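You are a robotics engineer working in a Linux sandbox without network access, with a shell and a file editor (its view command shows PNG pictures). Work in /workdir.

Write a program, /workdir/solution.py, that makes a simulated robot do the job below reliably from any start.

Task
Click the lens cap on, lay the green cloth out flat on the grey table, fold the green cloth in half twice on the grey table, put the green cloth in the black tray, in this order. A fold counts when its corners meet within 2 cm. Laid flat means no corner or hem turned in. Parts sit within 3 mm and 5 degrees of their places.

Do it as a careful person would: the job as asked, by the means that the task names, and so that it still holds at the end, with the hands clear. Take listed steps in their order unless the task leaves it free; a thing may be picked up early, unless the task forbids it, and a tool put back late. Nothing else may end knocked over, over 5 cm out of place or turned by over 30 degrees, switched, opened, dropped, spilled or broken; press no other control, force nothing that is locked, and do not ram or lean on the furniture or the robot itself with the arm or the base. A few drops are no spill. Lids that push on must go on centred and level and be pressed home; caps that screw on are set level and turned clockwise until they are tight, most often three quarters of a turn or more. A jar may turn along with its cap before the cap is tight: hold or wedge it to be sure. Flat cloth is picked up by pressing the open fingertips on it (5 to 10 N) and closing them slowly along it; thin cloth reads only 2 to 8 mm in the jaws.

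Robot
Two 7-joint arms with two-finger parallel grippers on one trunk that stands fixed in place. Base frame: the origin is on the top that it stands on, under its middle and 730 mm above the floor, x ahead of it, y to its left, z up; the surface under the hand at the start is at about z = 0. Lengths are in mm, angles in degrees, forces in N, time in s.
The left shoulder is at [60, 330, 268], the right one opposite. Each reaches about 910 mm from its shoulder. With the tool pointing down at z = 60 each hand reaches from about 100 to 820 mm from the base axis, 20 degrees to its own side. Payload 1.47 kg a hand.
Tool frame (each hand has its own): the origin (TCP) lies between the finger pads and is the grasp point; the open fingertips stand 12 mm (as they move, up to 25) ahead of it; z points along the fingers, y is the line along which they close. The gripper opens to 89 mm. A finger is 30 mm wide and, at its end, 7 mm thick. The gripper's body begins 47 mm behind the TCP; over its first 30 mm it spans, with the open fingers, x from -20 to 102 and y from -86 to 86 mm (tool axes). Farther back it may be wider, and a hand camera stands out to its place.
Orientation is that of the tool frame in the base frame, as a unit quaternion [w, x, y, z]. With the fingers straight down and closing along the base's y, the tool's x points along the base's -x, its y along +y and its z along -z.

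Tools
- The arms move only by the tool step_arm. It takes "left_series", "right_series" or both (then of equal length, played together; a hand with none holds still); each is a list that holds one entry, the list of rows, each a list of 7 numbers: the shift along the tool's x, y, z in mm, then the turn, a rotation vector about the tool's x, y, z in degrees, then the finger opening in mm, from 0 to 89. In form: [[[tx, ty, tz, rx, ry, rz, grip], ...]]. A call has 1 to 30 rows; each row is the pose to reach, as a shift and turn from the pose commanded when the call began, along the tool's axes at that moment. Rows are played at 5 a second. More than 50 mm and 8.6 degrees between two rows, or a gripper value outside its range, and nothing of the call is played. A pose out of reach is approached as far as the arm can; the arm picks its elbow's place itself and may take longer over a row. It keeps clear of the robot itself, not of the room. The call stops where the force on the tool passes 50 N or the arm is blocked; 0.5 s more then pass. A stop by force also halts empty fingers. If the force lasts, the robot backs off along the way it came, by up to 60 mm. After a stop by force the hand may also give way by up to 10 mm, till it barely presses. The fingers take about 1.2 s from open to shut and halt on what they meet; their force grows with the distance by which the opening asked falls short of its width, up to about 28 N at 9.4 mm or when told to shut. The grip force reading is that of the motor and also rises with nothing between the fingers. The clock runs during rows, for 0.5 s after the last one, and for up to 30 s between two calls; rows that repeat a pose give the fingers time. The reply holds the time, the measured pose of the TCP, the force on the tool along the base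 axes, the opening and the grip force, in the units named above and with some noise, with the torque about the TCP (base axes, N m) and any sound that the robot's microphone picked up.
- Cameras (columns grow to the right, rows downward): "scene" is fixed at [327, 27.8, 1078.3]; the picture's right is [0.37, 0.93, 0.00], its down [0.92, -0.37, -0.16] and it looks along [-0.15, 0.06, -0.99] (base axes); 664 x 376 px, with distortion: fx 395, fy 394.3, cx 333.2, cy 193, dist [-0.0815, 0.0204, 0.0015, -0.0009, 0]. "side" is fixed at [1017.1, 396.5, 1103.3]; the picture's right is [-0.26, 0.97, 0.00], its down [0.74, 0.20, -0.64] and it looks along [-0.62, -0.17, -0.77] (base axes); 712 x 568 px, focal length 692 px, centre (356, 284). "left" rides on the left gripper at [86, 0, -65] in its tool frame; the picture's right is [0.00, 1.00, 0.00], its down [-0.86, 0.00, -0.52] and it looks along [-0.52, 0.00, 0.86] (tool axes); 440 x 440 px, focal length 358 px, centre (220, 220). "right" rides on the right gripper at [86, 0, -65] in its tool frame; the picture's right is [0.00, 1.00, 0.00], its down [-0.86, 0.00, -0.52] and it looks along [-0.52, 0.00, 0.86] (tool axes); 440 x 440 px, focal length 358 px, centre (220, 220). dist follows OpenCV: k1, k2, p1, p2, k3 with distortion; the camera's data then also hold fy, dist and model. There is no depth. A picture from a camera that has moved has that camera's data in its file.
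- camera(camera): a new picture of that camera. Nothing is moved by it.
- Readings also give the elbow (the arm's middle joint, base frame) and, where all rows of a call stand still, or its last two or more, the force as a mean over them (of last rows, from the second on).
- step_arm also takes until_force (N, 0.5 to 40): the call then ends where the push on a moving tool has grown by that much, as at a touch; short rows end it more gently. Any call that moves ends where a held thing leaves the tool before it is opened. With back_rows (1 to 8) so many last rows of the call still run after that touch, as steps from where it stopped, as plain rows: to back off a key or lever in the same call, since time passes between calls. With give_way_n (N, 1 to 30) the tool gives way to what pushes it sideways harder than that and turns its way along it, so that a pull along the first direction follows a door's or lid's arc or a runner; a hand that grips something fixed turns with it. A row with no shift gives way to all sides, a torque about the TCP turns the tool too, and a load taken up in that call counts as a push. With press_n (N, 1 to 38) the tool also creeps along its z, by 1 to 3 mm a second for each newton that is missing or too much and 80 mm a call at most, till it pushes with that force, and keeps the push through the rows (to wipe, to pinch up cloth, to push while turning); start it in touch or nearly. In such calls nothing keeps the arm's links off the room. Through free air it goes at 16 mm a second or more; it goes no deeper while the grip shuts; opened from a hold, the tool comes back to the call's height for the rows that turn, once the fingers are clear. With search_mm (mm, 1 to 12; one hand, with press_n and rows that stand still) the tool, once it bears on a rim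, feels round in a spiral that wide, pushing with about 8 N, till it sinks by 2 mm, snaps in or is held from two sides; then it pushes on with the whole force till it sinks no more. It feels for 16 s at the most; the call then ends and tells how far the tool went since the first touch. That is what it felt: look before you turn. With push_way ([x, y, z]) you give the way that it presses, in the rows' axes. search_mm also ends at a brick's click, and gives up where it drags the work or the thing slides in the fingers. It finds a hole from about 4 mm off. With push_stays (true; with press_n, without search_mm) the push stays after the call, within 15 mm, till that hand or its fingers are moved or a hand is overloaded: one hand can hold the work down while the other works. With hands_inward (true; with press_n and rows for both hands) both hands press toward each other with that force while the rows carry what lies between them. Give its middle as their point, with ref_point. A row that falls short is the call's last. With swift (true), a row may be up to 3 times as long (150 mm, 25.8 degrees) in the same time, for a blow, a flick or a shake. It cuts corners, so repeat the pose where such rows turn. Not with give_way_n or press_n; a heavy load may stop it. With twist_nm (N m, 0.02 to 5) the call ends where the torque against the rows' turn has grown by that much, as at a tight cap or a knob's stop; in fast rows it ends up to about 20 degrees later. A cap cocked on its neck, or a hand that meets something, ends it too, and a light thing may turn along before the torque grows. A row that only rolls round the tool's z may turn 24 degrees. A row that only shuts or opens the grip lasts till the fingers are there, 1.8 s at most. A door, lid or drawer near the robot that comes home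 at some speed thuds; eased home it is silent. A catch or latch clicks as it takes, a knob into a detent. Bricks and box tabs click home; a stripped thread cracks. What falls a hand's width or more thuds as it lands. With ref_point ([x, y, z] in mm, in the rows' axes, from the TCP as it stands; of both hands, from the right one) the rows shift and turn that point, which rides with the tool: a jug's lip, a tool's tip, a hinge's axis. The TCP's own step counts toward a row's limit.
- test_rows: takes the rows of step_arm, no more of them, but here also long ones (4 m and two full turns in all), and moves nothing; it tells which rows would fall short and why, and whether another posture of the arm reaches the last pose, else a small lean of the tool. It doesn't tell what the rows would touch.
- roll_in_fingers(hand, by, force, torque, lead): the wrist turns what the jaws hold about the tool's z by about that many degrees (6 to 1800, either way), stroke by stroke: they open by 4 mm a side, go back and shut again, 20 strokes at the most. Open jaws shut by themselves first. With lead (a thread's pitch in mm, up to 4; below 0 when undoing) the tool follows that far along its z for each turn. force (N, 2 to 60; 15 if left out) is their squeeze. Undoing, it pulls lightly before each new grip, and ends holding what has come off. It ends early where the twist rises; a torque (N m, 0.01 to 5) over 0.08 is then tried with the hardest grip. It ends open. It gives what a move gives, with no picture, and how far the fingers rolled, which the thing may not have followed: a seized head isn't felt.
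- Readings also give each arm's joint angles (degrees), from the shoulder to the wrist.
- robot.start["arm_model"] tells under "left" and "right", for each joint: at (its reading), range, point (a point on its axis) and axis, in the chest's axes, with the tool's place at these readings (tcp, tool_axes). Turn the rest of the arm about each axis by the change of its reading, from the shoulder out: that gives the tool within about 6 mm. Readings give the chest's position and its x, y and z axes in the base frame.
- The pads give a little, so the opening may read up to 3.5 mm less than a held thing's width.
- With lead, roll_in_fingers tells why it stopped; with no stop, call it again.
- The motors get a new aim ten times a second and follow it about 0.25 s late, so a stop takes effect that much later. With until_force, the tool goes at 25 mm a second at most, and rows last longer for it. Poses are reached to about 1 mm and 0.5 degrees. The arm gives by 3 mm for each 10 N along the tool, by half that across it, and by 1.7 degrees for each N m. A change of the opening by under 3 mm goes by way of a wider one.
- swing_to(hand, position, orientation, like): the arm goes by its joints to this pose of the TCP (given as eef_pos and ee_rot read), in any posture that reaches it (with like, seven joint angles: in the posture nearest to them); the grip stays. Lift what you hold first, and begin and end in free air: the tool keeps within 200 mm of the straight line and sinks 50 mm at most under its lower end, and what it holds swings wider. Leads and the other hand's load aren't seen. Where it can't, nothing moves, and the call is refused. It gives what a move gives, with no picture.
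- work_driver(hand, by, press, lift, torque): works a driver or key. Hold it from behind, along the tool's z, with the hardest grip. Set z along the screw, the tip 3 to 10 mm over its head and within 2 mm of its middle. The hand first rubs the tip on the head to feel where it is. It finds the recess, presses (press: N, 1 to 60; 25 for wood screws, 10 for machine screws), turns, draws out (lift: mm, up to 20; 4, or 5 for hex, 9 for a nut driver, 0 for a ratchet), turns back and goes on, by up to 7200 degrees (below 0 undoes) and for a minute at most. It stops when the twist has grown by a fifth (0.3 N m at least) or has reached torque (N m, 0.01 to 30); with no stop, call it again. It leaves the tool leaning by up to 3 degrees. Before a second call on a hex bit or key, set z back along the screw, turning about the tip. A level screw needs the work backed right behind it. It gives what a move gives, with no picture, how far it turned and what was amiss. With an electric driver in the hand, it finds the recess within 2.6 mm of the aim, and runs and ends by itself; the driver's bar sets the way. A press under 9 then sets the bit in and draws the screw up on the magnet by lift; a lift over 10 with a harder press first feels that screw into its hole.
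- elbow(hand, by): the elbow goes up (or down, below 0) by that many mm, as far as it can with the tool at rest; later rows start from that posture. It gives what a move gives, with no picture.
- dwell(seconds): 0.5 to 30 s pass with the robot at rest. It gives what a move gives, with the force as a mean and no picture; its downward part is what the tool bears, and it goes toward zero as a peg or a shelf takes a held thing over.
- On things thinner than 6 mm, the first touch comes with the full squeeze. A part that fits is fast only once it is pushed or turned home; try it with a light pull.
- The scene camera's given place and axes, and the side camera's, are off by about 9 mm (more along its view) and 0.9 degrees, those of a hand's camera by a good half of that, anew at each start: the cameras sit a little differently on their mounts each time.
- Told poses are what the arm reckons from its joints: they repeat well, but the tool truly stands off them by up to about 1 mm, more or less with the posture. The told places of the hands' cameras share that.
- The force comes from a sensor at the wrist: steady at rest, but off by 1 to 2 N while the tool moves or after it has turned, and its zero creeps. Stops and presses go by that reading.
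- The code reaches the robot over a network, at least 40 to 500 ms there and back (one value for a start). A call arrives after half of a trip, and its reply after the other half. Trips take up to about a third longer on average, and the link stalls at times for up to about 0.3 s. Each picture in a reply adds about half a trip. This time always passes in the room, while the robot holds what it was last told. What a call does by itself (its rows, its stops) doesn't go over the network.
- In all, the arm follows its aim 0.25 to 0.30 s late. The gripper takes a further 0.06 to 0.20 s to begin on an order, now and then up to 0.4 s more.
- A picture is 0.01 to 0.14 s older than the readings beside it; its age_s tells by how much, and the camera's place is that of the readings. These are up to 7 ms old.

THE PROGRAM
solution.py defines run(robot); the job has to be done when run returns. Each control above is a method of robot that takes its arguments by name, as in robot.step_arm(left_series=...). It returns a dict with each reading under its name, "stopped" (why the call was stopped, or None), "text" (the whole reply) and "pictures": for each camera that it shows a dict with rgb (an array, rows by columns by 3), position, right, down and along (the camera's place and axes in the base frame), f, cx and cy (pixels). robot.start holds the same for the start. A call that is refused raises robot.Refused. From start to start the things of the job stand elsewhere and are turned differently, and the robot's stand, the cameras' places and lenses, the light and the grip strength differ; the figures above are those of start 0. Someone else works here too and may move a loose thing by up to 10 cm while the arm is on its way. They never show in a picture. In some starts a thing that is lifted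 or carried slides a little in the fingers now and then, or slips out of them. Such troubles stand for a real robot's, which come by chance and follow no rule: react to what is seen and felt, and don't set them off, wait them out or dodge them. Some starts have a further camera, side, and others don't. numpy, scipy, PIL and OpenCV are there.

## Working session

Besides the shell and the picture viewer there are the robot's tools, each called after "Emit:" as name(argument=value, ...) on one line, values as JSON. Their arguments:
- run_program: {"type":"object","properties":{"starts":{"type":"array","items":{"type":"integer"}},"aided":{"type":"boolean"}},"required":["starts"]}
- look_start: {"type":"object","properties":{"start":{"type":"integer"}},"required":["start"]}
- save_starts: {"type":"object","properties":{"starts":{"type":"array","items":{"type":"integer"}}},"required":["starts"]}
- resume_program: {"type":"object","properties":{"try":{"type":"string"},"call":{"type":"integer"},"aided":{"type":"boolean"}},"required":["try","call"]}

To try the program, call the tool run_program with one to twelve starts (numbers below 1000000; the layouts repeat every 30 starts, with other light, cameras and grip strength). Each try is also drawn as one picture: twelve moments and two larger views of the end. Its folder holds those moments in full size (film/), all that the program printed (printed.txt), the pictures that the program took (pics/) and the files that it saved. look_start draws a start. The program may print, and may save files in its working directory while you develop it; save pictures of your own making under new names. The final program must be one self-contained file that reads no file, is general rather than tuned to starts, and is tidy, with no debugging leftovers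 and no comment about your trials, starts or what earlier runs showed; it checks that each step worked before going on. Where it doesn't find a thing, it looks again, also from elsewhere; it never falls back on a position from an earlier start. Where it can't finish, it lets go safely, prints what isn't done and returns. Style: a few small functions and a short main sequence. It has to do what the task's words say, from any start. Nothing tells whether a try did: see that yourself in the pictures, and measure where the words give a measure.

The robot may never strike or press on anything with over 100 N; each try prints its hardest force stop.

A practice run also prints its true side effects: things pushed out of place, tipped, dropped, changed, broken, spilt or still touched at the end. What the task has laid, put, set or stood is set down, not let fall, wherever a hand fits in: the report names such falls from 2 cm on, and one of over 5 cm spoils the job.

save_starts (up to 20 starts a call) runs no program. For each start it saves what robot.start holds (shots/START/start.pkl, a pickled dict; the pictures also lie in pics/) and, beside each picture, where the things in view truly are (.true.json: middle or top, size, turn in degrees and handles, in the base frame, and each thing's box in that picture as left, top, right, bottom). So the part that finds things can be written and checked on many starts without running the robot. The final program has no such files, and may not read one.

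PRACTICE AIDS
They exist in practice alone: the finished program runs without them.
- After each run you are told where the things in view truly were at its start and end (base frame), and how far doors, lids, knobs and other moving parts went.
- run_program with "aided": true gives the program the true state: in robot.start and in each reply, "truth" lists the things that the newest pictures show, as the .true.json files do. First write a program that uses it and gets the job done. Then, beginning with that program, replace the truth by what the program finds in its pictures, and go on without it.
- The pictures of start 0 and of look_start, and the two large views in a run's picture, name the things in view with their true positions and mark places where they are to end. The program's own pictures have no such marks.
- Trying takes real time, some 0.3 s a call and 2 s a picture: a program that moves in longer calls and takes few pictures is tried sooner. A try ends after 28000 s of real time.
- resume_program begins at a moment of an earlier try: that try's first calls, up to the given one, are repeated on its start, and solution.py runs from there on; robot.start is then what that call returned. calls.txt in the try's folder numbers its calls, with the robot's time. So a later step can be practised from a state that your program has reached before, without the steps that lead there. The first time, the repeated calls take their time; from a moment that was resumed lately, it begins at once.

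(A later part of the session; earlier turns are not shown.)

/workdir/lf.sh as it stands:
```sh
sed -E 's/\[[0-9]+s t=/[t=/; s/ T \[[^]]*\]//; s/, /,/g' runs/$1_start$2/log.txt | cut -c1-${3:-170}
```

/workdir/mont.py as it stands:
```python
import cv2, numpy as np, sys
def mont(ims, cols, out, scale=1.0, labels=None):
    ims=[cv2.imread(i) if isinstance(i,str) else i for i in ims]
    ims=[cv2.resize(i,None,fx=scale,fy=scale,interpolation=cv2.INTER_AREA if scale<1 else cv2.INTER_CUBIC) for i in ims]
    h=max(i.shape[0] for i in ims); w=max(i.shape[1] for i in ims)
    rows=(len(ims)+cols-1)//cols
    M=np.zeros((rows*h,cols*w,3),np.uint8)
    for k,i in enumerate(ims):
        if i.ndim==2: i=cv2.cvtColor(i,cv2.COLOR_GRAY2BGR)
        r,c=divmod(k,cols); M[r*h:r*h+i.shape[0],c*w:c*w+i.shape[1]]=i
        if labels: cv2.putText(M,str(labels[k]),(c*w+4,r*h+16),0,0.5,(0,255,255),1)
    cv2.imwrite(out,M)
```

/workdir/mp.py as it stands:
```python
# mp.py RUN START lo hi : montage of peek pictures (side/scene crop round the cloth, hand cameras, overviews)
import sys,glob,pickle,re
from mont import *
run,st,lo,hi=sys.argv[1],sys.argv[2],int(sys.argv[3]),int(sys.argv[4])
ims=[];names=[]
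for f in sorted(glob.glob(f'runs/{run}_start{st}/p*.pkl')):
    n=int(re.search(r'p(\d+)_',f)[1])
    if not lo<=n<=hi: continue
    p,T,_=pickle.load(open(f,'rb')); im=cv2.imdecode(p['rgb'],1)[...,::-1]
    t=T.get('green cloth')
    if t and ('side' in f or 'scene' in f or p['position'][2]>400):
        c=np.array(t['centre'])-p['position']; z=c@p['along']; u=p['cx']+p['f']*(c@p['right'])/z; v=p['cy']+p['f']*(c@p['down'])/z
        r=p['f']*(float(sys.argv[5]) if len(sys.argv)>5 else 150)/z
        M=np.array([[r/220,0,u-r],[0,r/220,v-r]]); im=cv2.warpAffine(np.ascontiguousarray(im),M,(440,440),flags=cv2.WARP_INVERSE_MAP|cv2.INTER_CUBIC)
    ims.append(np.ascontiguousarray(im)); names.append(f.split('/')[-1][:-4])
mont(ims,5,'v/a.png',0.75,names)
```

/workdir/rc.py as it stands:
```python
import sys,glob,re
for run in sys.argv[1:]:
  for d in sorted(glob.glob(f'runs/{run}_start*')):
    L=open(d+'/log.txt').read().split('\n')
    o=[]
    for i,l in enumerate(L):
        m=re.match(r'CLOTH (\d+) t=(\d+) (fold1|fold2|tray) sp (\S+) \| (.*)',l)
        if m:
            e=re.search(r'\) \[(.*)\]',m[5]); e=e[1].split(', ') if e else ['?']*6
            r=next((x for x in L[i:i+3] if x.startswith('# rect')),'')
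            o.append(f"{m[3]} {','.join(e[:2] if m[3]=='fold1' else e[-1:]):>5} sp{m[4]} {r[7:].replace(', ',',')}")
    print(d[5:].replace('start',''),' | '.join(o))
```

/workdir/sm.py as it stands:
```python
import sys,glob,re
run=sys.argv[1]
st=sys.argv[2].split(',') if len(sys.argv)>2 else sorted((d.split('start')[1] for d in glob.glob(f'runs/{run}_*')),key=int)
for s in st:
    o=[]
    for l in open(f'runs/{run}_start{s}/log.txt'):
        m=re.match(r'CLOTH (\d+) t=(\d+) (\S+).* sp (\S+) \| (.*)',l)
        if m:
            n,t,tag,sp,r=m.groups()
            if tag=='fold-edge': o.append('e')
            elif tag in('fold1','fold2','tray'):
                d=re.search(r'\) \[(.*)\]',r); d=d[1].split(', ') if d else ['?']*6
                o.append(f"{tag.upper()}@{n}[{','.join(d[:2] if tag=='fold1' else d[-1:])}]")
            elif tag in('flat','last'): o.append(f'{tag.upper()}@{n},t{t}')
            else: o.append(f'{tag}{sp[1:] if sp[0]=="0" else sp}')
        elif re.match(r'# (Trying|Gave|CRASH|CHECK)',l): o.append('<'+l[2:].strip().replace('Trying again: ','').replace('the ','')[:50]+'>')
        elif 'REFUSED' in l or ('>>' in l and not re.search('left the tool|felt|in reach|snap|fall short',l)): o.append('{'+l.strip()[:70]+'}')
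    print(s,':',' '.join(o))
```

Emit:
run_program(starts=[64,68,69,70,71,75,76,77,79,80,81,83], aided=true)

```text
start 64: the program ran to its end; ended at 397 s after 206 calls; force stops 0; side effects: none; picture: runs/040_start64/film.png
truly, at the start (base frame, mm): camera lens middle [246.0, 433.0, 30.0], turned 69.0 degrees; lens cap middle [189.0, 297.0, 8.0], turned 32.0 degrees; green cloth middle [453.0, 234.0, 29.0], its own corners [[377.0, 220.0, 5.0], [459.0, 240.0, 5.0], [585.0, 263.0, 1.0], [407.0, 258.0, 23.0]], 19% lying open; grey table top [-7.0, 35.0, 0.0], turned 45.0 degrees; cloth tray top [370.0, 137.0, 4.0], turned 52.0 degrees; black tray middle [370.0, 137.0, 15.0], turned 52.0 degrees
truly, at the end (base frame, mm): camera lens middle [246.0, 433.0, 30.0], turned 69.0 degrees; lens cap middle [246.0, 433.0, 60.0], turned 60.0 degrees; green cloth middle [378.0, 152.0, 10.0], its own corners [[395.0, 55.0, 23.0], [393.0, 51.0, 21.0], [394.0, 53.0, 19.0], [402.0, 55.0, 15.0]], 26% lying open; grey table top [-7.0, 35.0, 0.0], turned 45.0 degrees; cloth tray top [366.0, 138.0, 4.0], turned 52.0 degrees

start 68: the program ran to its end; ended at 392 s after 184 calls; force stops 0; side effects: none; picture: runs/040_start68/film.png
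truly, at the start (base frame, mm): camera lens middle [260.0, 356.0, 30.0], turned -161.0 degrees; lens cap middle [309.0, 464.0, 8.0], turned -56.0 degrees; green cloth middle [450.0, 233.0, 26.0], its own corners [[360.0, 198.0, 5.0], [459.0, 242.0, 5.0], [585.0, 254.0, 35.0], [388.0, 267.0, 5.0]], 22% lying open; grey table top [-7.0, 35.0, 0.0], turned 45.0 degrees; cloth tray top [425.0, 212.0, 4.0], turned 33.0 degrees; black tray middle [425.0, 212.0, 15.0], turned 33.0 degrees
truly, at the end (base frame, mm): camera lens middle [260.0, 355.0, 30.0], turned -160.0 degrees; lens cap middle [260.0, 355.0, 60.0], turned -77.0 degrees; green cloth middle [436.0, 230.0, 8.0], its own corners [[422.0, 126.0, 7.0], [409.0, 129.0, 7.0], [419.0, 127.0, 7.0], [419.0, 125.0, 5.0]], 26% lying open; grey table top [-7.0, 35.0, 0.0], turned 45.0 degrees; cloth tray top [424.0, 215.0, 4.0], turned 33.0 degrees

start 69: the program ran to its end; ended at 473 s after 235 calls; force stops 0; side effects: none; picture: runs/040_start69/film.png
truly, at the start (base frame, mm): camera lens middle [155.0, 231.0, 30.0], turned -57.0 degrees; lens cap middle [249.0, 470.0, 8.0], turned -161.0 degrees; green cloth middle [451.0, 236.0, 26.0], its own corners [[372.0, 215.0, 5.0], [445.0, 259.0, 5.0], [589.0, 267.0, 14.0], [400.0, 263.0, 5.0]], 21% lying open; grey table top [-7.0, 35.0, 0.0], turned 45.0 degrees; cloth tray top [435.0, 194.0, 4.0], turned 51.0 degrees; black tray middle [435.0, 194.0, 15.0], turned 51.0 degrees
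truly, at the end (base frame, mm): camera lens middle [155.0, 231.0, 30.0], turned -57.0 degrees; lens cap middle [155.0, 231.0, 60.0], turned 124.0 degrees; green cloth middle [444.0, 215.0, 11.0], its own corners [[454.0, 112.0, 8.0], [450.0, 110.0, 8.0], [453.0, 113.0, 14.0], [451.0, 112.0, 6.0]], 25% lying open; grey table top [-7.0, 35.0, 0.0], turned 45.0 degrees; cloth tray top [434.0, 194.0, 4.0], turned 51.0 degrees

start 70: the program ran to its end; ended at 548 s after 295 calls; force stops 0; side effects: none; picture: runs/040_start70/film.png
truly, at the start (base frame, mm): camera lens middle [209.0, 336.0, 30.0], turned 54.0 degrees; lens cap middle [269.0, 408.0, 8.0], turned 105.0 degrees; green cloth middle [447.0, 239.0, 24.0], its own corners [[378.0, 220.0, 5.0], [447.0, 257.0, 5.0], [589.0, 248.0, 5.0], [379.0, 260.0, 5.0]], 26% lying open; grey table top [-7.0, 35.0, 0.0], turned 45.0 degrees; cloth tray top [474.0, 219.0, 4.0], turned 40.0 degrees; black tray middle [474.0, 219.0, 15.0], turned 40.0 degrees
truly, at the end (base frame, mm): camera lens middle [209.0, 335.0, 30.0], turned 54.0 degrees; lens cap middle [209.0, 335.0, 60.0], turned 86.0 degrees; green cloth middle [489.0, 245.0, 9.0], its own corners [[482.0, 139.0, 18.0], [481.0, 144.0, 20.0], [473.0, 139.0, 19.0], [478.0, 143.0, 16.0]], 26% lying open; grey table top [-7.0, 35.0, 0.0], turned 45.0 degrees; cloth tray top [473.0, 224.0, 4.0], turned 41.0 degrees

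start 71: the program ran to its end; ended at 565 s after 291 calls; force stops 0; side effects: none; picture: runs/040_start71/film.png
truly, at the start (base frame, mm): camera lens middle [366.0, 466.0, 30.0], turned 75.0 degrees; lens cap middle [228.0, 355.0, 8.0], turned 101.0 degrees; green cloth middle [441.0, 233.0, 25.0], its own corners [[374.0, 208.0, 5.0], [456.0, 243.0, 5.0], [573.0, 253.0, 1.0], [365.0, 273.0, 5.0]], 21% lying open; grey table top [-7.0, 35.0, 0.0], turned 45.0 degrees; cloth tray top [421.0, 170.0, 4.0], turned 40.0 degrees; black tray middle [421.0, 170.0, 15.0], turned 40.0 degrees
truly, at the end (base frame, mm): camera lens middle [366.0, 466.0, 30.0], turned 75.0 degrees; lens cap middle [366.0, 466.0, 60.0], turned 132.0 degrees; green cloth middle [435.0, 188.0, 8.0], its own corners [[432.0, 81.0, 10.0], [425.0, 83.0, 13.0], [424.0, 87.0, 13.0], [436.0, 82.0, 11.0]], 26% lying open; grey table top [-7.0, 35.0, 0.0], turned 45.0 degrees; cloth tray top [420.0, 171.0, 4.0], turned 40.0 degrees

start 75: the program ran to its end; ended at 436 s after 206 calls; force stops 0; side effects: none; picture: runs/040_start75/film.png
truly, at the start (base frame, mm): camera lens middle [49.0, 194.0, 30.0], turned -86.0 degrees; lens cap middle [240.0, 444.0, 8.0], turned 15.0 degrees; green cloth middle [452.0, 233.0, 29.0], its own corners [[370.0, 206.0, 5.0], [444.0, 262.0, 5.0], [595.0, 292.0, 1.0], [387.0, 235.0, 58.0]], 20% lying open; grey table top [-7.0, 35.0, 0.0], turned 45.0 degrees; cloth tray top [343.0, 182.0, 4.0], turned 51.0 degrees; black tray middle [343.0, 182.0, 15.0], turned 51.0 degrees
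truly, at the end (base frame, mm): camera lens middle [50.0, 195.0, 30.0], turned -87.0 degrees; lens cap middle [50.0, 195.0, 60.0], turned -113.0 degrees; green cloth middle [353.0, 204.0, 9.0], its own corners [[356.0, 96.0, 10.0], [356.0, 103.0, 20.0], [364.0, 98.0, 5.0], [360.0, 100.0, 10.0]], 26% lying open; grey table top [-7.0, 35.0, 0.0], turned 45.0 degrees; cloth tray top [341.0, 183.0, 4.0], turned 51.0 degrees

start 76: the program ran to its end; ended at 700 s after 305 calls; force stops 0; side effects: none; picture: runs/040_start76/film.png
truly, at the start (base frame, mm): camera lens middle [134.0, 242.0, 30.0], turned 44.0 degrees; lens cap middle [268.0, 334.0, 8.0], turned -137.0 degrees; green cloth middle [451.0, 240.0, 28.0], its own corners [[375.0, 196.0, 5.0], [453.0, 254.0, 1.0], [593.0, 292.0, 1.0], [393.0, 300.0, 14.0]], 22% lying open; grey table top [-7.0, 35.0, 0.0], turned 45.0 degrees; cloth tray top [365.0, 126.0, 4.0], turned 46.0 degrees; black tray middle [365.0, 126.0, 15.0], turned 46.0 degrees
truly, at the end (base frame, mm): camera lens middle [133.0, 243.0, 30.0], turned 44.0 degrees; lens cap middle [133.0, 243.0, 60.0], turned 172.0 degrees; green cloth middle [370.0, 147.0, 9.0], its own corners [[385.0, 40.0, 5.0], [377.0, 45.0, 7.0], [376.0, 41.0, 13.0], [378.0, 44.0, 16.0]], 26% lying open; grey table top [-7.0, 35.0, 0.0], turned 45.0 degrees; cloth tray top [359.0, 128.0, 4.0], turned 45.0 degrees

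start 77: the program ran to its end; ended at 373 s after 163 calls; force stops 0; side effects: none; picture: runs/040_start77/film.png
truly, at the start (base frame, mm): camera lens middle [225.0, 405.0, 30.0], turned -98.0 degrees; lens cap middle [263.0, 310.0, 8.0], turned -53.0 degrees; green cloth middle [452.0, 232.0, 27.0], its own corners [[377.0, 218.0, 5.0], [457.0, 251.0, 5.0], [590.0, 271.0, 1.0], [421.0, 259.0, 27.0]], 19% lying open; grey table top [-7.0, 35.0, 0.0], turned 45.0 degrees; cloth tray top [397.0, 159.0, 4.0], turned 55.0 degrees; black tray middle [397.0, 159.0, 15.0], turned 55.0 degrees
truly, at the end (base frame, mm): camera lens middle [225.0, 405.0, 30.0], turned -99.0 degrees; lens cap middle [225.0, 405.0, 60.0], turned -53.0 degrees; green cloth middle [406.0, 187.0, 8.0], its own corners [[423.0, 84.0, 17.0], [439.0, 88.0, 7.0], [439.0, 88.0, 9.0], [419.0, 81.0, 6.0]], 27% lying open; grey table top [-7.0, 35.0, 0.0], turned 45.0 degrees; cloth tray top [392.0, 162.0, 4.0], turned 55.0 degrees

start 79: the program ran to its end; ended at 342 s after 177 calls; force stops 0; side effects: none; picture: runs/040_start79/film.png
truly, at the start (base frame, mm): camera lens middle [192.0, 286.0, 30.0], turned 10.0 degrees; lens cap middle [244.0, 454.0, 8.0], turned -122.0 degrees; green cloth middle [448.0, 241.0, 27.0], its own corners [[371.0, 213.0, 5.0], [446.0, 260.0, 5.0], [594.0, 288.0, 1.0], [381.0, 272.0, 5.0]], 25% lying open; grey table top [-7.0, 35.0, 0.0], turned 45.0 degrees; cloth tray top [401.0, 160.0, 4.0], turned 55.0 degrees; black tray middle [401.0, 160.0, 15.0], turned 55.0 degrees
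truly, at the end (base frame, mm): camera lens middle [191.0, 286.0, 30.0], turned 10.0 degrees; lens cap middle [191.0, 286.0, 60.0], turned -174.0 degrees; green cloth middle [407.0, 181.0, 8.0], its own corners [[426.0, 78.0, 11.0], [421.0, 75.0, 10.0], [421.0, 76.0, 8.0], [427.0, 76.0, 6.0]], 26% lying open; grey table top [-7.0, 35.0, 0.0], turned 45.0 degrees; cloth tray top [397.0, 161.0, 4.0], turned 54.0 degrees

start 80: the program ran to its end; ended at 637 s after 281 calls; force stops 0; side effects: lens cloth on the floor; picture: runs/040_start80/film.png
truly, at the start (base frame, mm): camera lens middle [133.0, 199.0, 30.0], turned 17.0 degrees; lens cap middle [211.0, 384.0, 8.0], turned 46.0 degrees; green cloth middle [449.0, 232.0, 28.0], its own corners [[376.0, 218.0, 5.0], [456.0, 248.0, 5.0], [577.0, 241.0, 27.0], [397.0, 246.0, 21.0]], 19% lying open; grey table top [-7.0, 35.0, 0.0], turned 45.0 degrees; cloth tray top [418.0, 222.0, 4.0], turned 40.0 degrees; black tray middle [418.0, 222.0, 15.0], turned 40.0 degrees
truly, at the end (base frame, mm): camera lens middle [132.0, 200.0, 30.0], turned 17.0 degrees; lens cap middle [132.0, 200.0, 60.0], turned -35.0 degrees; green cloth middle [533.0, 390.0, -718.0], its own corners [[657.0, 306.0, -729.0], [507.0, 461.0, -707.0], [450.0, 503.0, -729.0], [570.0, 333.0, -710.0]], 40% lying open; grey table top [-7.0, 35.0, 0.0], turned 45.0 degrees; cloth tray top [415.0, 223.0, 4.0], turned 40.0 degrees

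start 81: the program ran to its end; ended at 418 s after 185 calls; force stops 0; side effects: lens cloth on the floor; picture: runs/040_start81/film.png
truly, at the start (base frame, mm): camera lens middle [262.0, 355.0, 30.0], turned -33.0 degrees; lens cap middle [159.0, 257.0, 8.0], turned -20.0 degrees; green cloth middle [450.0, 234.0, 26.0], its own corners [[376.0, 218.0, 5.0], [448.0, 253.0, 5.0], [588.0, 263.0, 18.0], [392.0, 277.0, 5.0]], 21% lying open; grey table top [-7.0, 35.0, 0.0], turned 45.0 degrees; cloth tray top [398.0, 208.0, 4.0], turned 54.0 degrees; black tray middle [398.0, 208.0, 15.0], turned 54.0 degrees
truly, at the end (base frame, mm): camera lens middle [261.0, 355.0, 30.0], turned -33.0 degrees; lens cap middle [261.0, 355.0, 60.0], turned 68.0 degrees; green cloth middle [532.0, 489.0, -719.0], its own corners [[486.0, 364.0, -703.0], [446.0, 634.0, -729.0], [463.0, 568.0, -729.0], [490.0, 355.0, -728.0]], 33% lying open; grey table top [-7.0, 35.0, 0.0], turned 45.0 degrees; cloth tray top [399.0, 209.0, 4.0], turned 54.0 degrees

start 83: the program ran to its end; ended at 471 s after 230 calls; force stops 0; side effects: none; picture: runs/040_start83/film.png
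truly, at the start (base frame, mm): camera lens middle [159.0, 272.0, 30.0], turned -2.0 degrees; lens cap middle [322.0, 463.0, 8.0], turned 13.0 degrees; green cloth middle [453.0, 236.0, 28.0], its own corners [[377.0, 220.0, 5.0], [462.0, 255.0, 5.0], [595.0, 277.0, 1.0], [418.0, 263.0, 14.0]], 20% lying open; grey table top [-7.0, 35.0, 0.0], turned 45.0 degrees; cloth tray top [355.0, 171.0, 4.0], turned 39.0 degrees; black tray middle [355.0, 171.0, 15.0], turned 39.0 degrees
truly, at the end (base frame, mm): camera lens middle [159.0, 272.0, 30.0], turned -2.0 degrees; lens cap middle [159.0, 272.0, 60.0], turned -49.0 degrees; green cloth middle [366.0, 186.0, 10.0], its own corners [[353.0, 85.0, 13.0], [351.0, 82.0, 11.0], [351.0, 84.0, 10.0], [355.0, 86.0, 5.0]], 26% lying open; grey table top [-7.0, 35.0, 0.0], turned 45.0 degrees; cloth tray top [351.0, 174.0, 4.0], turned 39.0 degrees
```

```bash
cd /workdir; sed -i "s/'felt|in reach/'left the tool|felt|in reach/" sm.py; python3 sm.py 040; python3 fc.py 040 | grep -v '^XXX' | awk '/^pre/{f=0} /^(fold|tray)/{f=1} f'
```

```text
64 : tips.21 <cloth didn't come along> tips.20 <cloth didn't come along> tips.21 tips.41 hem.78 FLAT@137,t244 e FOLD1@156[4,4] e FOLD2@175[9] e TRAY@197[12]
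68 : corner.23 tips.25 hem.73 FLAT@108,t214 e FOLD1@127[3,12] e FOLD2@146[14] e e TRAY@175[13]
69 : <cap is not in fingers> corner.23 tips.32 tips.43 tips.44 hem.78 FLAT@157,t295 e e FOLD1@185[7,9] e FOLD2@204[11] e TRAY@226[8]
70 : corner.28 tips.41 <cloth didn't come along> tips.40 <cloth didn't come along> tips.40 <cloth didn't come along> corner.40 tips.28 <cloth didn't come along> tips.28 tips.59 hem.90 hem1.01 iron1.01 FLAT@226,t391 e FOLD1@245[4,6] e FOLD2@264[10] e TRAY@286[9]
71 : corner.22 tips.25 <cloth didn't come along> corner.25 tips.33 <cloth didn't come along> tips.33 tips.48 <cloth didn't come along> tips.48 hem.91 hem.98 slide1.01 iron1.01 FLAT@222,t409 e FOLD1@241[5,7] e FOLD2@260[10] e TRAY@282[14]
75 : tips.21 tips.54 tips.72 hem.73 FLAT@128,t255 e e FOLD1@156[12,20] e FOLD2@175[14] e TRAY@197[18]
76 : tips.25 <cloth didn't come along> tips.26 tips.55 <cloth didn't come along> tips.55 <cloth didn't come along> tips.55 corner.50 <cloth didn't come along> corner.50 tips.36 tips.44 hem.69 hem.98 FLAT@236,t524 e FOLD1@255[4,10] e FOLD2@274[14] e TRAY@296[14]
77 : tips.21 hem.61 FLAT@94,t194 e FOLD1@113[3,18] e FOLD2@132[19] e TRAY@154[23]
79 : tips.27 tips.51 hem.84 FLAT@109,t190 e FOLD1@128[4,6] e FOLD2@147[8] e TRAY@168[7]
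80 : corner.19 tips.21 tips.44 tips.49 tips.38 corner.39 tips.43 tips.45 tips.38 corner.31 tips.37 <cloth didn't come along> tips.37 tips.54 hem.84 LAST@271,t616 <Gave up, as cloth won't lie flat. Not done: laying>
81 : corner.23 tips.32 tips.75 tips.59 tips.67 hem.77 FLAT@156,t345 e FOLD1@175[4,4] <Gave up, as first fold is not even. Not done: layi>
83 : <cap is not in fingers> tips.20 tips.43 tips.79 hem.73 hem.89 FLAT@161,t310 e FOLD1@180[7,11] e FOLD2@199[9] e TRAY@221[8]
fold1 (outward u, outward v, z): a-A | b-B | zA zB
040_start64      2    3    1 |    3   -2    2 |    1   12
040_start68     -1   -1    3 |  -11    3   -2 |    1    6
040_start69      3   -2    6 |   -1   -3    8 |    2    1
040_start70      2   -5    2 |    0    2    4 |   12    1
040_start71     -1    5    1 |    4   -5    3 |    6   12
040_start75      0   -1   12 |   10   -4   17 |    6    3
040_start76     -8    2    5 |    1   -3    3 |    1    2
040_start77      1    2    2 |    1   -4   18 |    3    2
040_start79      1    5    4 |   -3   -2    1 |    5    8
040_start81     -4   -1    1 |   -4   -0    2 |    6    1
040_start83      0    4   10 |    2   -4    5 |    1    3
median           0    2    3 |    1   -3    3 |    3    3
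sd               3    3    4 |    5    2    6 |    3    4
fold2 (outward u, outward v, z): a-A | b-A | B-A | zA max
040_start64      2    2    1 |    6    4    3 |    7    1    5 |    1    9
040_start68      0   -2    2 |   -5    6    2 |    6   -3    1 |    1   14
040_start69      5   -2    1 |    6    3    1 |    7    0    8 |    1   11
040_start70      1   -4    1 |    4    3    5 |    5   -6    6 |    7   10
040_start71      0    3    1 |   -5    7    4 |   -5    7    6 |    4   10
040_start75     -3    0    4 |    0    6    5 |   -8    1   12 |    1   14
040_start76     -8    0    2 |   -4    5    9 |   -5    3   13 |    1   14
040_start77      1    2    2 |   -9   17    0 |   -6   13    8 |    2   19
040_start79      0    5    3 |    2    6    5 |    6    1    5 |    1    8
040_start83      0    4    4 |    3    5    6 |    2    4    8 |    1    9
median           0    1    2 |    1    6    4 |    4    1    7 |    1   11
sd               3    3    1 |    5    4    2 |    6    5    3 |    2    3
tray (outward u, outward v, z): a-A | b-A | B-A | zA max
040_start64     -5    6    3 |   -5    9    6 |   -5    5    7 |   16   12
040_start68     -2   -2    2 |   -9    5    2 |    0   -4    2 |    5   13
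040_start69      3   -1    2 |    0    2    2 |    1   -2    8 |    6    8
040_start70     -6    0   -3 |   -6    6    1 |   -5   -3    2 |   19    9
040_start71     -3    3   -1 |   -7    8    2 |  -12    7    2 |   11   14
040_start75     -4    2    5 |   -5    6    5 |   -9    1   15 |    5   18
040_start76     -9    2    2 |   -7    6    8 |   -8    2   11 |    5   14
040_start77     -1    1    2 |  -14   18   -1 |  -12   13   10 |    7   23
040_start79     -3    3    2 |   -4    4    4 |   -2   -1    5 |    6    7
040_start83     -1    4    5 |    0    5    6 |    0    2    8 |    5    8
median          -3    2    2 |   -6    6    3 |   -5    2    8 |    6   12
sd               3    2    2 |    4    4    3 |    5    5    4 |    5    5
```

```bash
cd /workdir; bash lf.sh 040 80 190 | sed -n '/CLOTH.* hem /,/Gave/p' | sed 's/ E \[[^]]*\]//' ; bash lf.sh 040 81 190 | sed -n '/CLOTH.* flat /,$p' | sed 's/ E \[[^]]*\]//' | tail -42; python3 mp.py 040 81 165 190 330
```

```text
CLOTH 248 t=562 hem 2.90 306 sp 0.84 | ([[598,-59,25],[635,-259,3],[327,-276,12],[327,-37,8]],0.82,25.0) 
249 [t=567.2] left [578.3,-202.9,134.5] F [0.1,0.1,-0.1] gap 32.4 0.1 q [25,12,-18,119,5,50,-37] 
249 [t=567.2] right [377.9,-217.3,132.9] F [0.3,-0.0,0.0] gap 32.0 0.0 q [25,28,30,99,-16,57,104] 
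250 [t=568.8] left [576.6,-205.3,35.3] F [0.1,-0.1,-0.2] gap 32.4 0.1 q [25,24,-17,122,12,36,-42] 
250 [t=568.8] right [377.2,-216.5,35.8] F [-0.1,0.1,0.0] gap 32.0 0.1 q [28,37,26,103,-22,46,107] 
251 [t=570.7] left [577.4,-206.3,25.6] F [-1.1,1.1,7.7] gap 32.8 0.7 q [24,25,-16,122,12,35,-43] {'press_n': 7}
251 [t=570.7] right [378.4,-216.0,25.9] F [-1.3,-0.6,6.9] gap 32.0 0.7 q [29,38,25,103,-22,44,107] {'press_n': 7}
252 [t=572.8] left [554.7,-294.3,25.7] F [0.7,1.4,5.8] gap 32.4 0.2 q [28,34,-14,107,11,41,-37] {'press_n': 7}
252 [t=572.8] right [356.4,-293.0,25.9] F [0.6,1.5,7.6] gap 32.0 0.6 q [21,34,24,110,-20,41,101] {'press_n': 7}
253 [t=574.2] left [553.9,-293.2,125.7] F [0.1,0.4,0.1] gap 32.4 0.1 q [28,24,-15,104,7,54,-35] 
253 [t=574.2] right [353.3,-294.4,124.8] F [0.3,-0.3,0.0] gap 32.0 0.0 q [18,23,27,108,-13,53,96] 
254 [t=578.2] left [578.6,-333.8,44.3] F [0.2,0.1,0.1] gap 87.7 0.0 q [42,61,-32,64,3,80,60] 
254 [t=578.2] right [324.1,-332.6,45.3] F [-0.5,0.4,0.7] gap 88.0 0.0 q [-14,41,48,111,-3,47,-14] 
255 [t=579.8] left [580.3,-306.5,-1.7] F [0.4,-0.4,0.4] gap 87.7 0.0 q [44,60,-32,75,2,70,61] 
255 [t=579.8] right [322.6,-305.0,-1.3] F [-0.8,-0.1,-0.1] gap 88.0 0.0 q [-9,46,44,113,-5,40,-13] 
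256 [t=585.4] left [578.2,-342.3,28.6] F [0.1,0.3,0.2] gap 2.9 6.9 q [41,64,-31,60,3,80,61] 
256 [t=585.4] right [324.8,-342.0,29.9] F [-0.9,0.8,1.0] gap 2.0 7.9 q [-13,43,46,110,-4,46,-16] 
# gaps 2.9 2.0 F [0. 0. 0.] [-1.  1.  1.]
257 [t=588.5] left [579.0,-223.4,373.0] F [0.1,0.1,-0.2] gap 2.9 7.7 q [57,-9,-42,105,-15,66,65] 
257 [t=588.5] right [325.2,-224.2,373.7] F [0.4,-0.8,-0.6] gap 2.0 7.3 q [14,15,51,80,-21,94,19] 
258 [t=593.7] left [580.7,-77.5,39.0] F [0.0,0.1,-0.1] gap 2.9 7.9 q [46,9,-45,156,12,2,37] 
258 [t=593.7] right [322.2,-74.9,39.8] F [0.4,-0.0,-0.1] gap 2.0 7.6 q [34,41,42,102,-41,56,50] 
259 [t=596.6] left [581.2,-53.5,84.2] F [0.1,0.1,-0.3] gap 30.4 0.0 q [44,-10,-56,156,-40,15,71] 
259 [t=596.6] right [321.7,-50.1,85.3] F [0.3,-0.3,0.0] gap 30.4 0.1 q [35,38,44,99,-37,62,49] 
260 [t=598.4] left [569.4,-106.3,133.1] F [-0.1,0.2,0.3] gap 32.4 0.1 q [54,-11,-50,144,-33,37,74] 
260 [t=598.4] right [335.7,-104.6,134.8] F [0.1,-0.2,0.0] gap 31.7 0.0 q [20,31,50,104,-27,58,36] 
261 [t=600.2] left [569.1,-106.5,35.3] F [-0.1,0.1,0.1] gap 32.4 0.2 q [50,12,-46,148,-12,14,62] 
261 [t=600.2] right [335.8,-105.1,36.0] F [-0.1,-0.3,0.2] gap 31.7 0.0 q [25,40,43,106,-36,48,42] 
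262 [t=602.1] left [572.5,-107.9,28.7] F [-1.6,0.6,9.6] gap 32.8 0.8 q [47,14,-43,148,-9,12,60] {'press_n': 7}
262 [t=602.1] right [336.9,-105.1,26.1] F [-1.1,-0.8,6.9] gap 32.0 0.2 q [26,42,42,106,-37,47,42] {'press_n': 7}
263 [t=604.4] left [570.3,-53.5,27.4] F [0.1,-0.4,10.5] gap 36.7 3.0 q [53,9,-56,156,-20,7,62] {'press_n': 7}
263 [t=604.4] right [336.2,-52.3,26.1] F [-0.7,-1.0,6.6] gap 31.7 0.6 q [33,44,41,102,-38,49,47] {'press_n': 7}
264 [t=606.5] left [569.4,-52.2,146.4] F [0.1,0.3,0.3] gap 32.4 0.1 q [52,-27,-53,150,-47,46,78] 
264 [t=606.5] right [334.6,-52.5,146.8] F [0.2,-0.2,0.2] gap 31.7 0.1 q [28,33,49,98,-28,62,41] 
265 [t=609.0] right [42.4,-509.1,300.1] F [0.1,-0.2,0.1] gap 31.7 0.0 q [1,-29,-1,132,0,77,0] {'hand': 'right'}
266 [t=611.8] left [329.2,-113.6,570.3] F [0.2,0.1,-0.1] gap 32.4 0.1 q [35,-31,-2,92,3,100,-11] {'hand': 'left'}
267 [t=613.6] left [329.4,-113.6,570.4] F [0.0,0.3,0.2] gap 88.7 0.1 q [35,-31,-2,92,3,100,-11] 
268 cam left
# tray [ 122.  -229.9    0. ] 0.51
269 [t=616.2] left [429.4,-113.6,450.5] F [0.1,0.1,0.0] gap 88.7 0.0 q [37,-38,-15,118,-2,82,-22] {'hand': 'left'}
270 cam left
# rect [306,309,309,315] 10 8
271 cam left
CLOTH 271 t=616 last sp 0.99 | ([[627,-303,2],[602,-18,20],[302,-2,1],[314,-311,2]],0.97,20.0) 
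# Gave up,as the cloth won't lie flat. Not done: laying out,folding and putting away the cloth.
161 [t=357.2] left [564.6,-296.2,144.3] F [0.0,0.0,0.2] gap 31.6 0.1 q [32,24,-20,101,10,57,-37] 
161 [t=357.2] right [345.1,-298.3,144.8] F [-0.1,0.2,-0.2] gap 31.9 0.0 q [20,19,25,108,-10,54,94] 
162 [t=360.1] right [42.1,-509.0,300.5] F [0.1,0.4,0.6] gap 31.9 0.0 q [0,-29,0,132,0,77,0] {'hand': 'right'}
163 [t=362.5] left [429.0,-118.9,451.3] F [0.4,-0.4,0.3] gap 31.6 0.1 q [37,-37,-15,117,-2,81,-22] {'hand': 'left'}
164 [t=364.4] left [428.8,-119.2,451.1] F [0.6,-0.1,0.1] gap 88.8 0.0 q [37,-37,-15,117,-2,81,-22] 
165 cam left
CLOTH 165 t=364 fold-edge sp 1.00 | ([[622,-37,5],[309,-33,3],[303,-347,7],[612,-350,-4]],0.97,7.0) [309,313,313,314,439,445]
# edge [[-154.4,2.4],[156.6,2.0]] 0.1
166 [t=369.9] left [580.4,-334.7,44.8] F [-0.4,0.1,0.9] gap 88.8 0.1 q [28,57,-8,63,-18,81,70] 
166 [t=369.9] right [325.6,-334.7,45.9] F [0.6,0.7,-1.0] gap 88.0 0.0 q [10,32,21,110,22,50,-32] 
167 [t=372.2] left [580.5,-308.2,-1.9] F [-0.8,-0.3,1.1] gap 88.8 0.1 q [28,56,-8,73,-19,73,73] 
167 [t=372.2] right [325.3,-309.2,-1.8] F [0.3,0.6,0.0] gap 88.0 0.0 q [13,37,21,111,22,43,-31] 
168 [t=378.0] left [580.0,-346.8,29.5] F [-1.3,0.8,2.8] gap 1.9 27.8 q [28,62,-8,56,-17,83,70] 
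168 [t=378.0] right [325.8,-348.2,28.9] F [0.0,0.7,-0.1] gap 1.9 28.1 q [10,35,20,108,20,50,-33] 
# gaps 1.9 1.9 F [-1.  1.  3.] [ 0.  1. -0.]
# fold [463.9 -39.4] -0.4 -0.1 312 311 [  7.8 265.6]
169 [t=384.1] left [589.9,-59.9,38.3] F [0.8,0.2,0.4] gap 1.9 27.5 q [10,6,-18,156,-20,2,57] 
169 [t=384.1] right [334.4,-58.5,40.7] F [-0.3,0.3,0.3] gap 1.9 27.8 q [56,36,16,100,-22,51,40] 
# gaps 1.9 1.9
170 [t=386.5] left [589.2,-36.8,84.2] F [0.1,-0.1,0.5] gap 29.5 0.0 q [8,-7,-20,159,-20,12,52] 
170 [t=386.5] right [333.9,-34.1,86.3] F [-0.2,0.4,0.6] gap 30.0 0.1 q [57,34,18,96,-20,58,40] 
171 [t=388.0] left [589.0,-36.6,150.0] F [0.5,-0.4,0.3] gap 29.5 0.1 q [11,-20,-21,156,-20,28,52] 
171 [t=388.0] right [334.4,-34.7,149.4] F [-0.1,0.4,0.2] gap 30.0 0.0 q [57,29,19,92,-18,65,38] 
172 [t=390.9] right [43.3,-509.3,300.4] F [0.1,0.4,0.3] gap 30.0 0.0 q [0,-29,0,132,0,77,0] {'hand': 'right'}
173 [t=393.5] left [428.6,-118.8,451.2] F [0.6,0.1,0.5] gap 29.5 0.0 q [37,-37,-15,117,-2,81,-22] {'hand': 'left'}
174 [t=395.7] left [428.9,-118.9,450.9] F [0.4,-0.2,0.2] gap 88.3 0.1 q [37,-37,-15,117,-2,81,-21] 
175 cam left
CLOTH 175 t=396 fold1 sp 0.51 | ([[623,-35,6],[310,-36,1],[310,-40,3],[622,-39,7]],0.5,26.0) [4,4,312,312,313,313]
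# rect [153,157,312,320] 14 10
# Gave up,as the first fold is not even. Not done: laying out,folding and putting away the cloth.
176 [t=398.8] left [329.6,-118.4,569.9] F [0.1,-0.4,0.6] gap 88.3 0.1 q [34,-30,-1,91,3,100,-11] {'hand': 'left'}
177 cam left
# tray [ 116.9 -240.8    1. ] 0.5
178 [t=403.0] right [87.8,-356.8,61.7] F [0.1,0.2,0.0] gap 30.0 0.0 q [20,-15,10,165,5,31,-21] 
179 [t=405.1] right [88.5,-357.7,36.0] F [0.1,0.4,0.2] gap 30.0 0.1 q [19,-9,11,165,4,24,-20] {'until_force': 8}
180 [t=407.1] right [88.6,-357.7,36.1] F [0.8,0.4,0.4] gap 2.9 25.3 q [19,-9,11,165,4,24,-20] 
181 [t=411.7] right [416.2,-255.8,35.7] F [-0.7,0.0,2.8] gap 2.9 25.2 q [36,41,13,93,-12,48,0] 
182 [t=413.2] right [415.9,-257.1,35.7] F [0.0,0.1,0.3] gap 24.0 0.0 q [36,41,13,93,-12,48,0] 
183 [t=414.7] right [415.4,-257.2,150.1] F [0.3,-0.0,-0.4] gap 24.0 0.1 q [35,31,16,88,-9,62,-2] 
184 [t=417.1] right [42.4,-509.7,300.0] F [0.0,0.6,-0.1] gap 24.0 0.1 q [0,-29,0,132,0,77,0] {'hand': 'right'}
185 cam left
# tray [ 427.1 -137.2    9. ] 0.6
```

View /workdir/v/a.png

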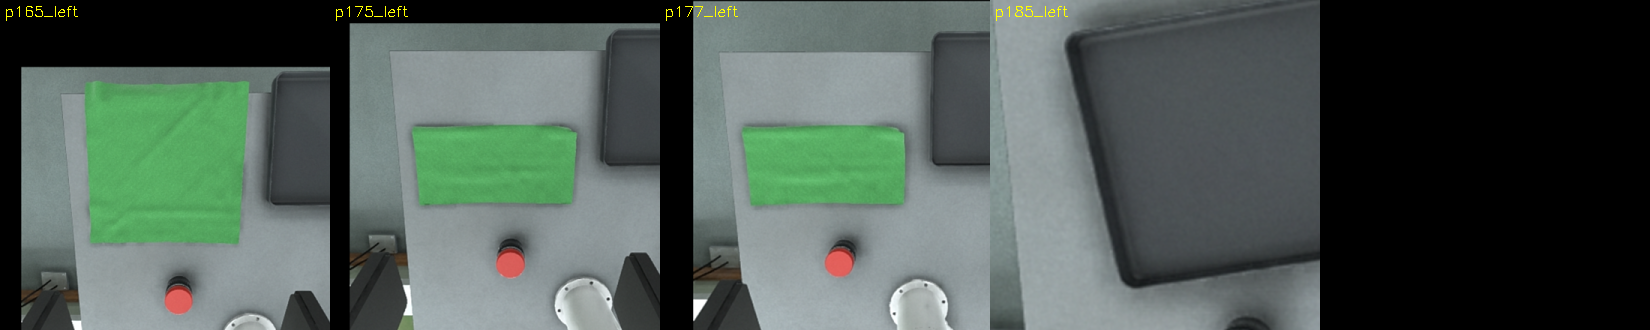

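```bash
cd /workdir; bash lf.sh 040 77 100 | sed -n '/CLOTH.* flat /,$p' | grep -B2 -E '^(# gaps|CLOTH|# fold)' | grep -E '^#|CLOTH|gap [0-9]\.'| sed 's/ q .*//'; python3 rc.py 040;  python3 mw.py 040 'hem|flat|fold1|fold-edge|fold2|tray' 77,75 190 5
```

```text
CLOTH 94 t=194 flat sp 0.98 | ([[298,-1,4],[603,16,7],[623,-295,1],[309,-303,1]],0.97,14.0) 
CLOTH 103 t=214 fold-edge sp 0.97 | ([[295,-45,4],[605,-36,7],[610,-346,-9],[298,-346,-5]],0.96,13.0
106 [t=227.2] left [580.2,-341.0,27.8] F [-0.4,0.4,-0.3] gap 1.9 23.9
106 [t=227.2] right [326.3,-342.2,29.1] F [1.3,1.1,-0.5] gap 1.9 23.7
# gaps 1.9 1.9 F [-0.  0. -0.] [ 1.  1. -0.]
# fold [451.8 -36.3] 0.7 -0.1 306 310 [ -4.2 260.2]
107 [t=233.2] left [575.3,-59.0,39.4] F [0.7,-0.0,-0.7] gap 1.9 24.0
107 [t=233.2] right [322.7,-60.3,40.7] F [-0.5,-0.2,0.4] gap 1.9 24.0
# gaps 1.9 1.9
CLOTH 113 t=245 fold1 sp 0.50 | ([[294,-44,2],[605,-38,3],[607,-37,5],[298,-43,20]],0.5,20.0) [3,18,
CLOTH 122 t=267 fold-edge sp 0.49 | ([[320,-349,-12],[315,-41,4],[315,-40,5],[323,-351,2]],0.5,11.0)
125 [t=280.5] left [471.4,-341.4,28.3] F [-0.6,1.2,0.1] gap 2.6 24.4
125 [t=280.5] right [341.0,-341.5,30.6] F [1.3,2.1,3.7] gap 2.9 23.9
# gaps 2.6 2.9 F [-1.  1.  0.] [1. 2. 4.]
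# fold [396.3 -36.3] 2.3 -0.9 157 151 [ -3.6 257.4]
126 [t=286.4] left [468.7,-60.6,42.9] F [0.1,-0.1,0.0] gap 2.6 23.9
126 [t=286.4] right [336.5,-64.4,39.9] F [-0.9,0.1,1.5] gap 2.9 23.9
# gaps 2.6 2.9
CLOTH 132 t=298 fold2 sp 0.26 | ([[318,-34,10],[312,-47,2],[311,-45,4],[321,-30,2]],0.27,18.0) [3,9,
CLOTH 142 t=319 fold-edge sp 0.25 | ([[323,-346,10],[336,-351,-3],[333,-351,-1],[319,-342,0]],0.27,1
145 [t=331.3] left [474.9,-341.8,29.9] F [-0.8,1.5,2.7] gap 4.8 15.8
145 [t=331.3] right [340.8,-341.6,32.1] F [0.9,2.3,5.2] gap 4.5 24.2
# gaps 4.8 4.5 F [-1.  1.  3.] [1. 2. 5.]
147 [t=338.0] left [225.8,-154.2,197.2] F [-0.1,0.4,0.0] gap 4.5 14.6
147 [t=338.0] right [90.2,-154.1,198.2] F [-0.1,0.2,0.4] gap 4.5 23.7
# gaps 4.5 4.5
CLOTH 154 t=354 tray sp 0.28 | ([[75,-301,17],[88,-313,7],[87,-312,9],[70,-299,6]],0.27,20.0) [2,12,
040_64 fold1   4,4 sp0.50 [151,158,310,317] 3 3 | fold2     9 sp0.26 [157,157,160,160] 6 4 | tray    12 sp0.27 [159,159,162,168] 5 4
040_68 fold1  3,12 sp0.51 [154,156,312,316] 3 4 | fold2    14 sp0.26 [158,159,159,159] 9 7 | tray    13 sp0.27 [160,161,164,165] 9 7
040_69 fold1   7,9 sp0.51 [157,157,312,319] 4 3 | fold2    11 sp0.26 [157,158,158,159] 6 5 | tray     8 sp0.26 [153,158,162,162] 5 4
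040_70 fold1   4,6 sp0.51 [156,156,312,318] 3 3 | fold2    10 sp0.26 [153,157,159,159] 4 3 | tray     9 sp0.28 [162,164,166,166] 5 4
040_71 fold1   5,7 sp0.51 [155,158,315,316] 4 4 | fold2    10 sp0.26 [156,157,158,160] 4 2 | tray    14 sp0.28 [161,161,164,167] 7 5
040_75 fold1 12,20 sp0.51 [155,155,314,316] 5 3 | fold2    14 sp0.26 [156,157,158,159] 4 3 | tray    18 sp0.28 [160,161,165,166] 6 4
040_76 fold1  4,10 sp0.50 [153,154,310,319] 5 3 | fold2    14 sp0.26 [155,158,158,158] 4 4 | tray    14 sp0.28 [163,163,163,167] 4 3
040_77 fold1  3,18 sp0.50 [151,158,307,316] 4 4 | fold2    19 sp0.26 [155,158,159,159] 7 5 | tray    23 sp0.28 [160,162,162,171] 11 10
040_79 fold1   4,6 sp0.50 [153,155,310,317] 4 4 | fold2     8 sp0.26 [157,158,159,159] 5 3 | tray     7 sp0.27 [159,162,163,166] 4 3
040_80 
040_81 fold1   4,4 sp0.51 [153,157,312,320] 14 10
040_83 fold1  7,11 sp0.51 [156,159,311,319] 4 3 | fold2     9 sp0.26 [157,157,158,159] 3 3 | tray     8 sp0.27 [155,160,162,166] 5 4
```

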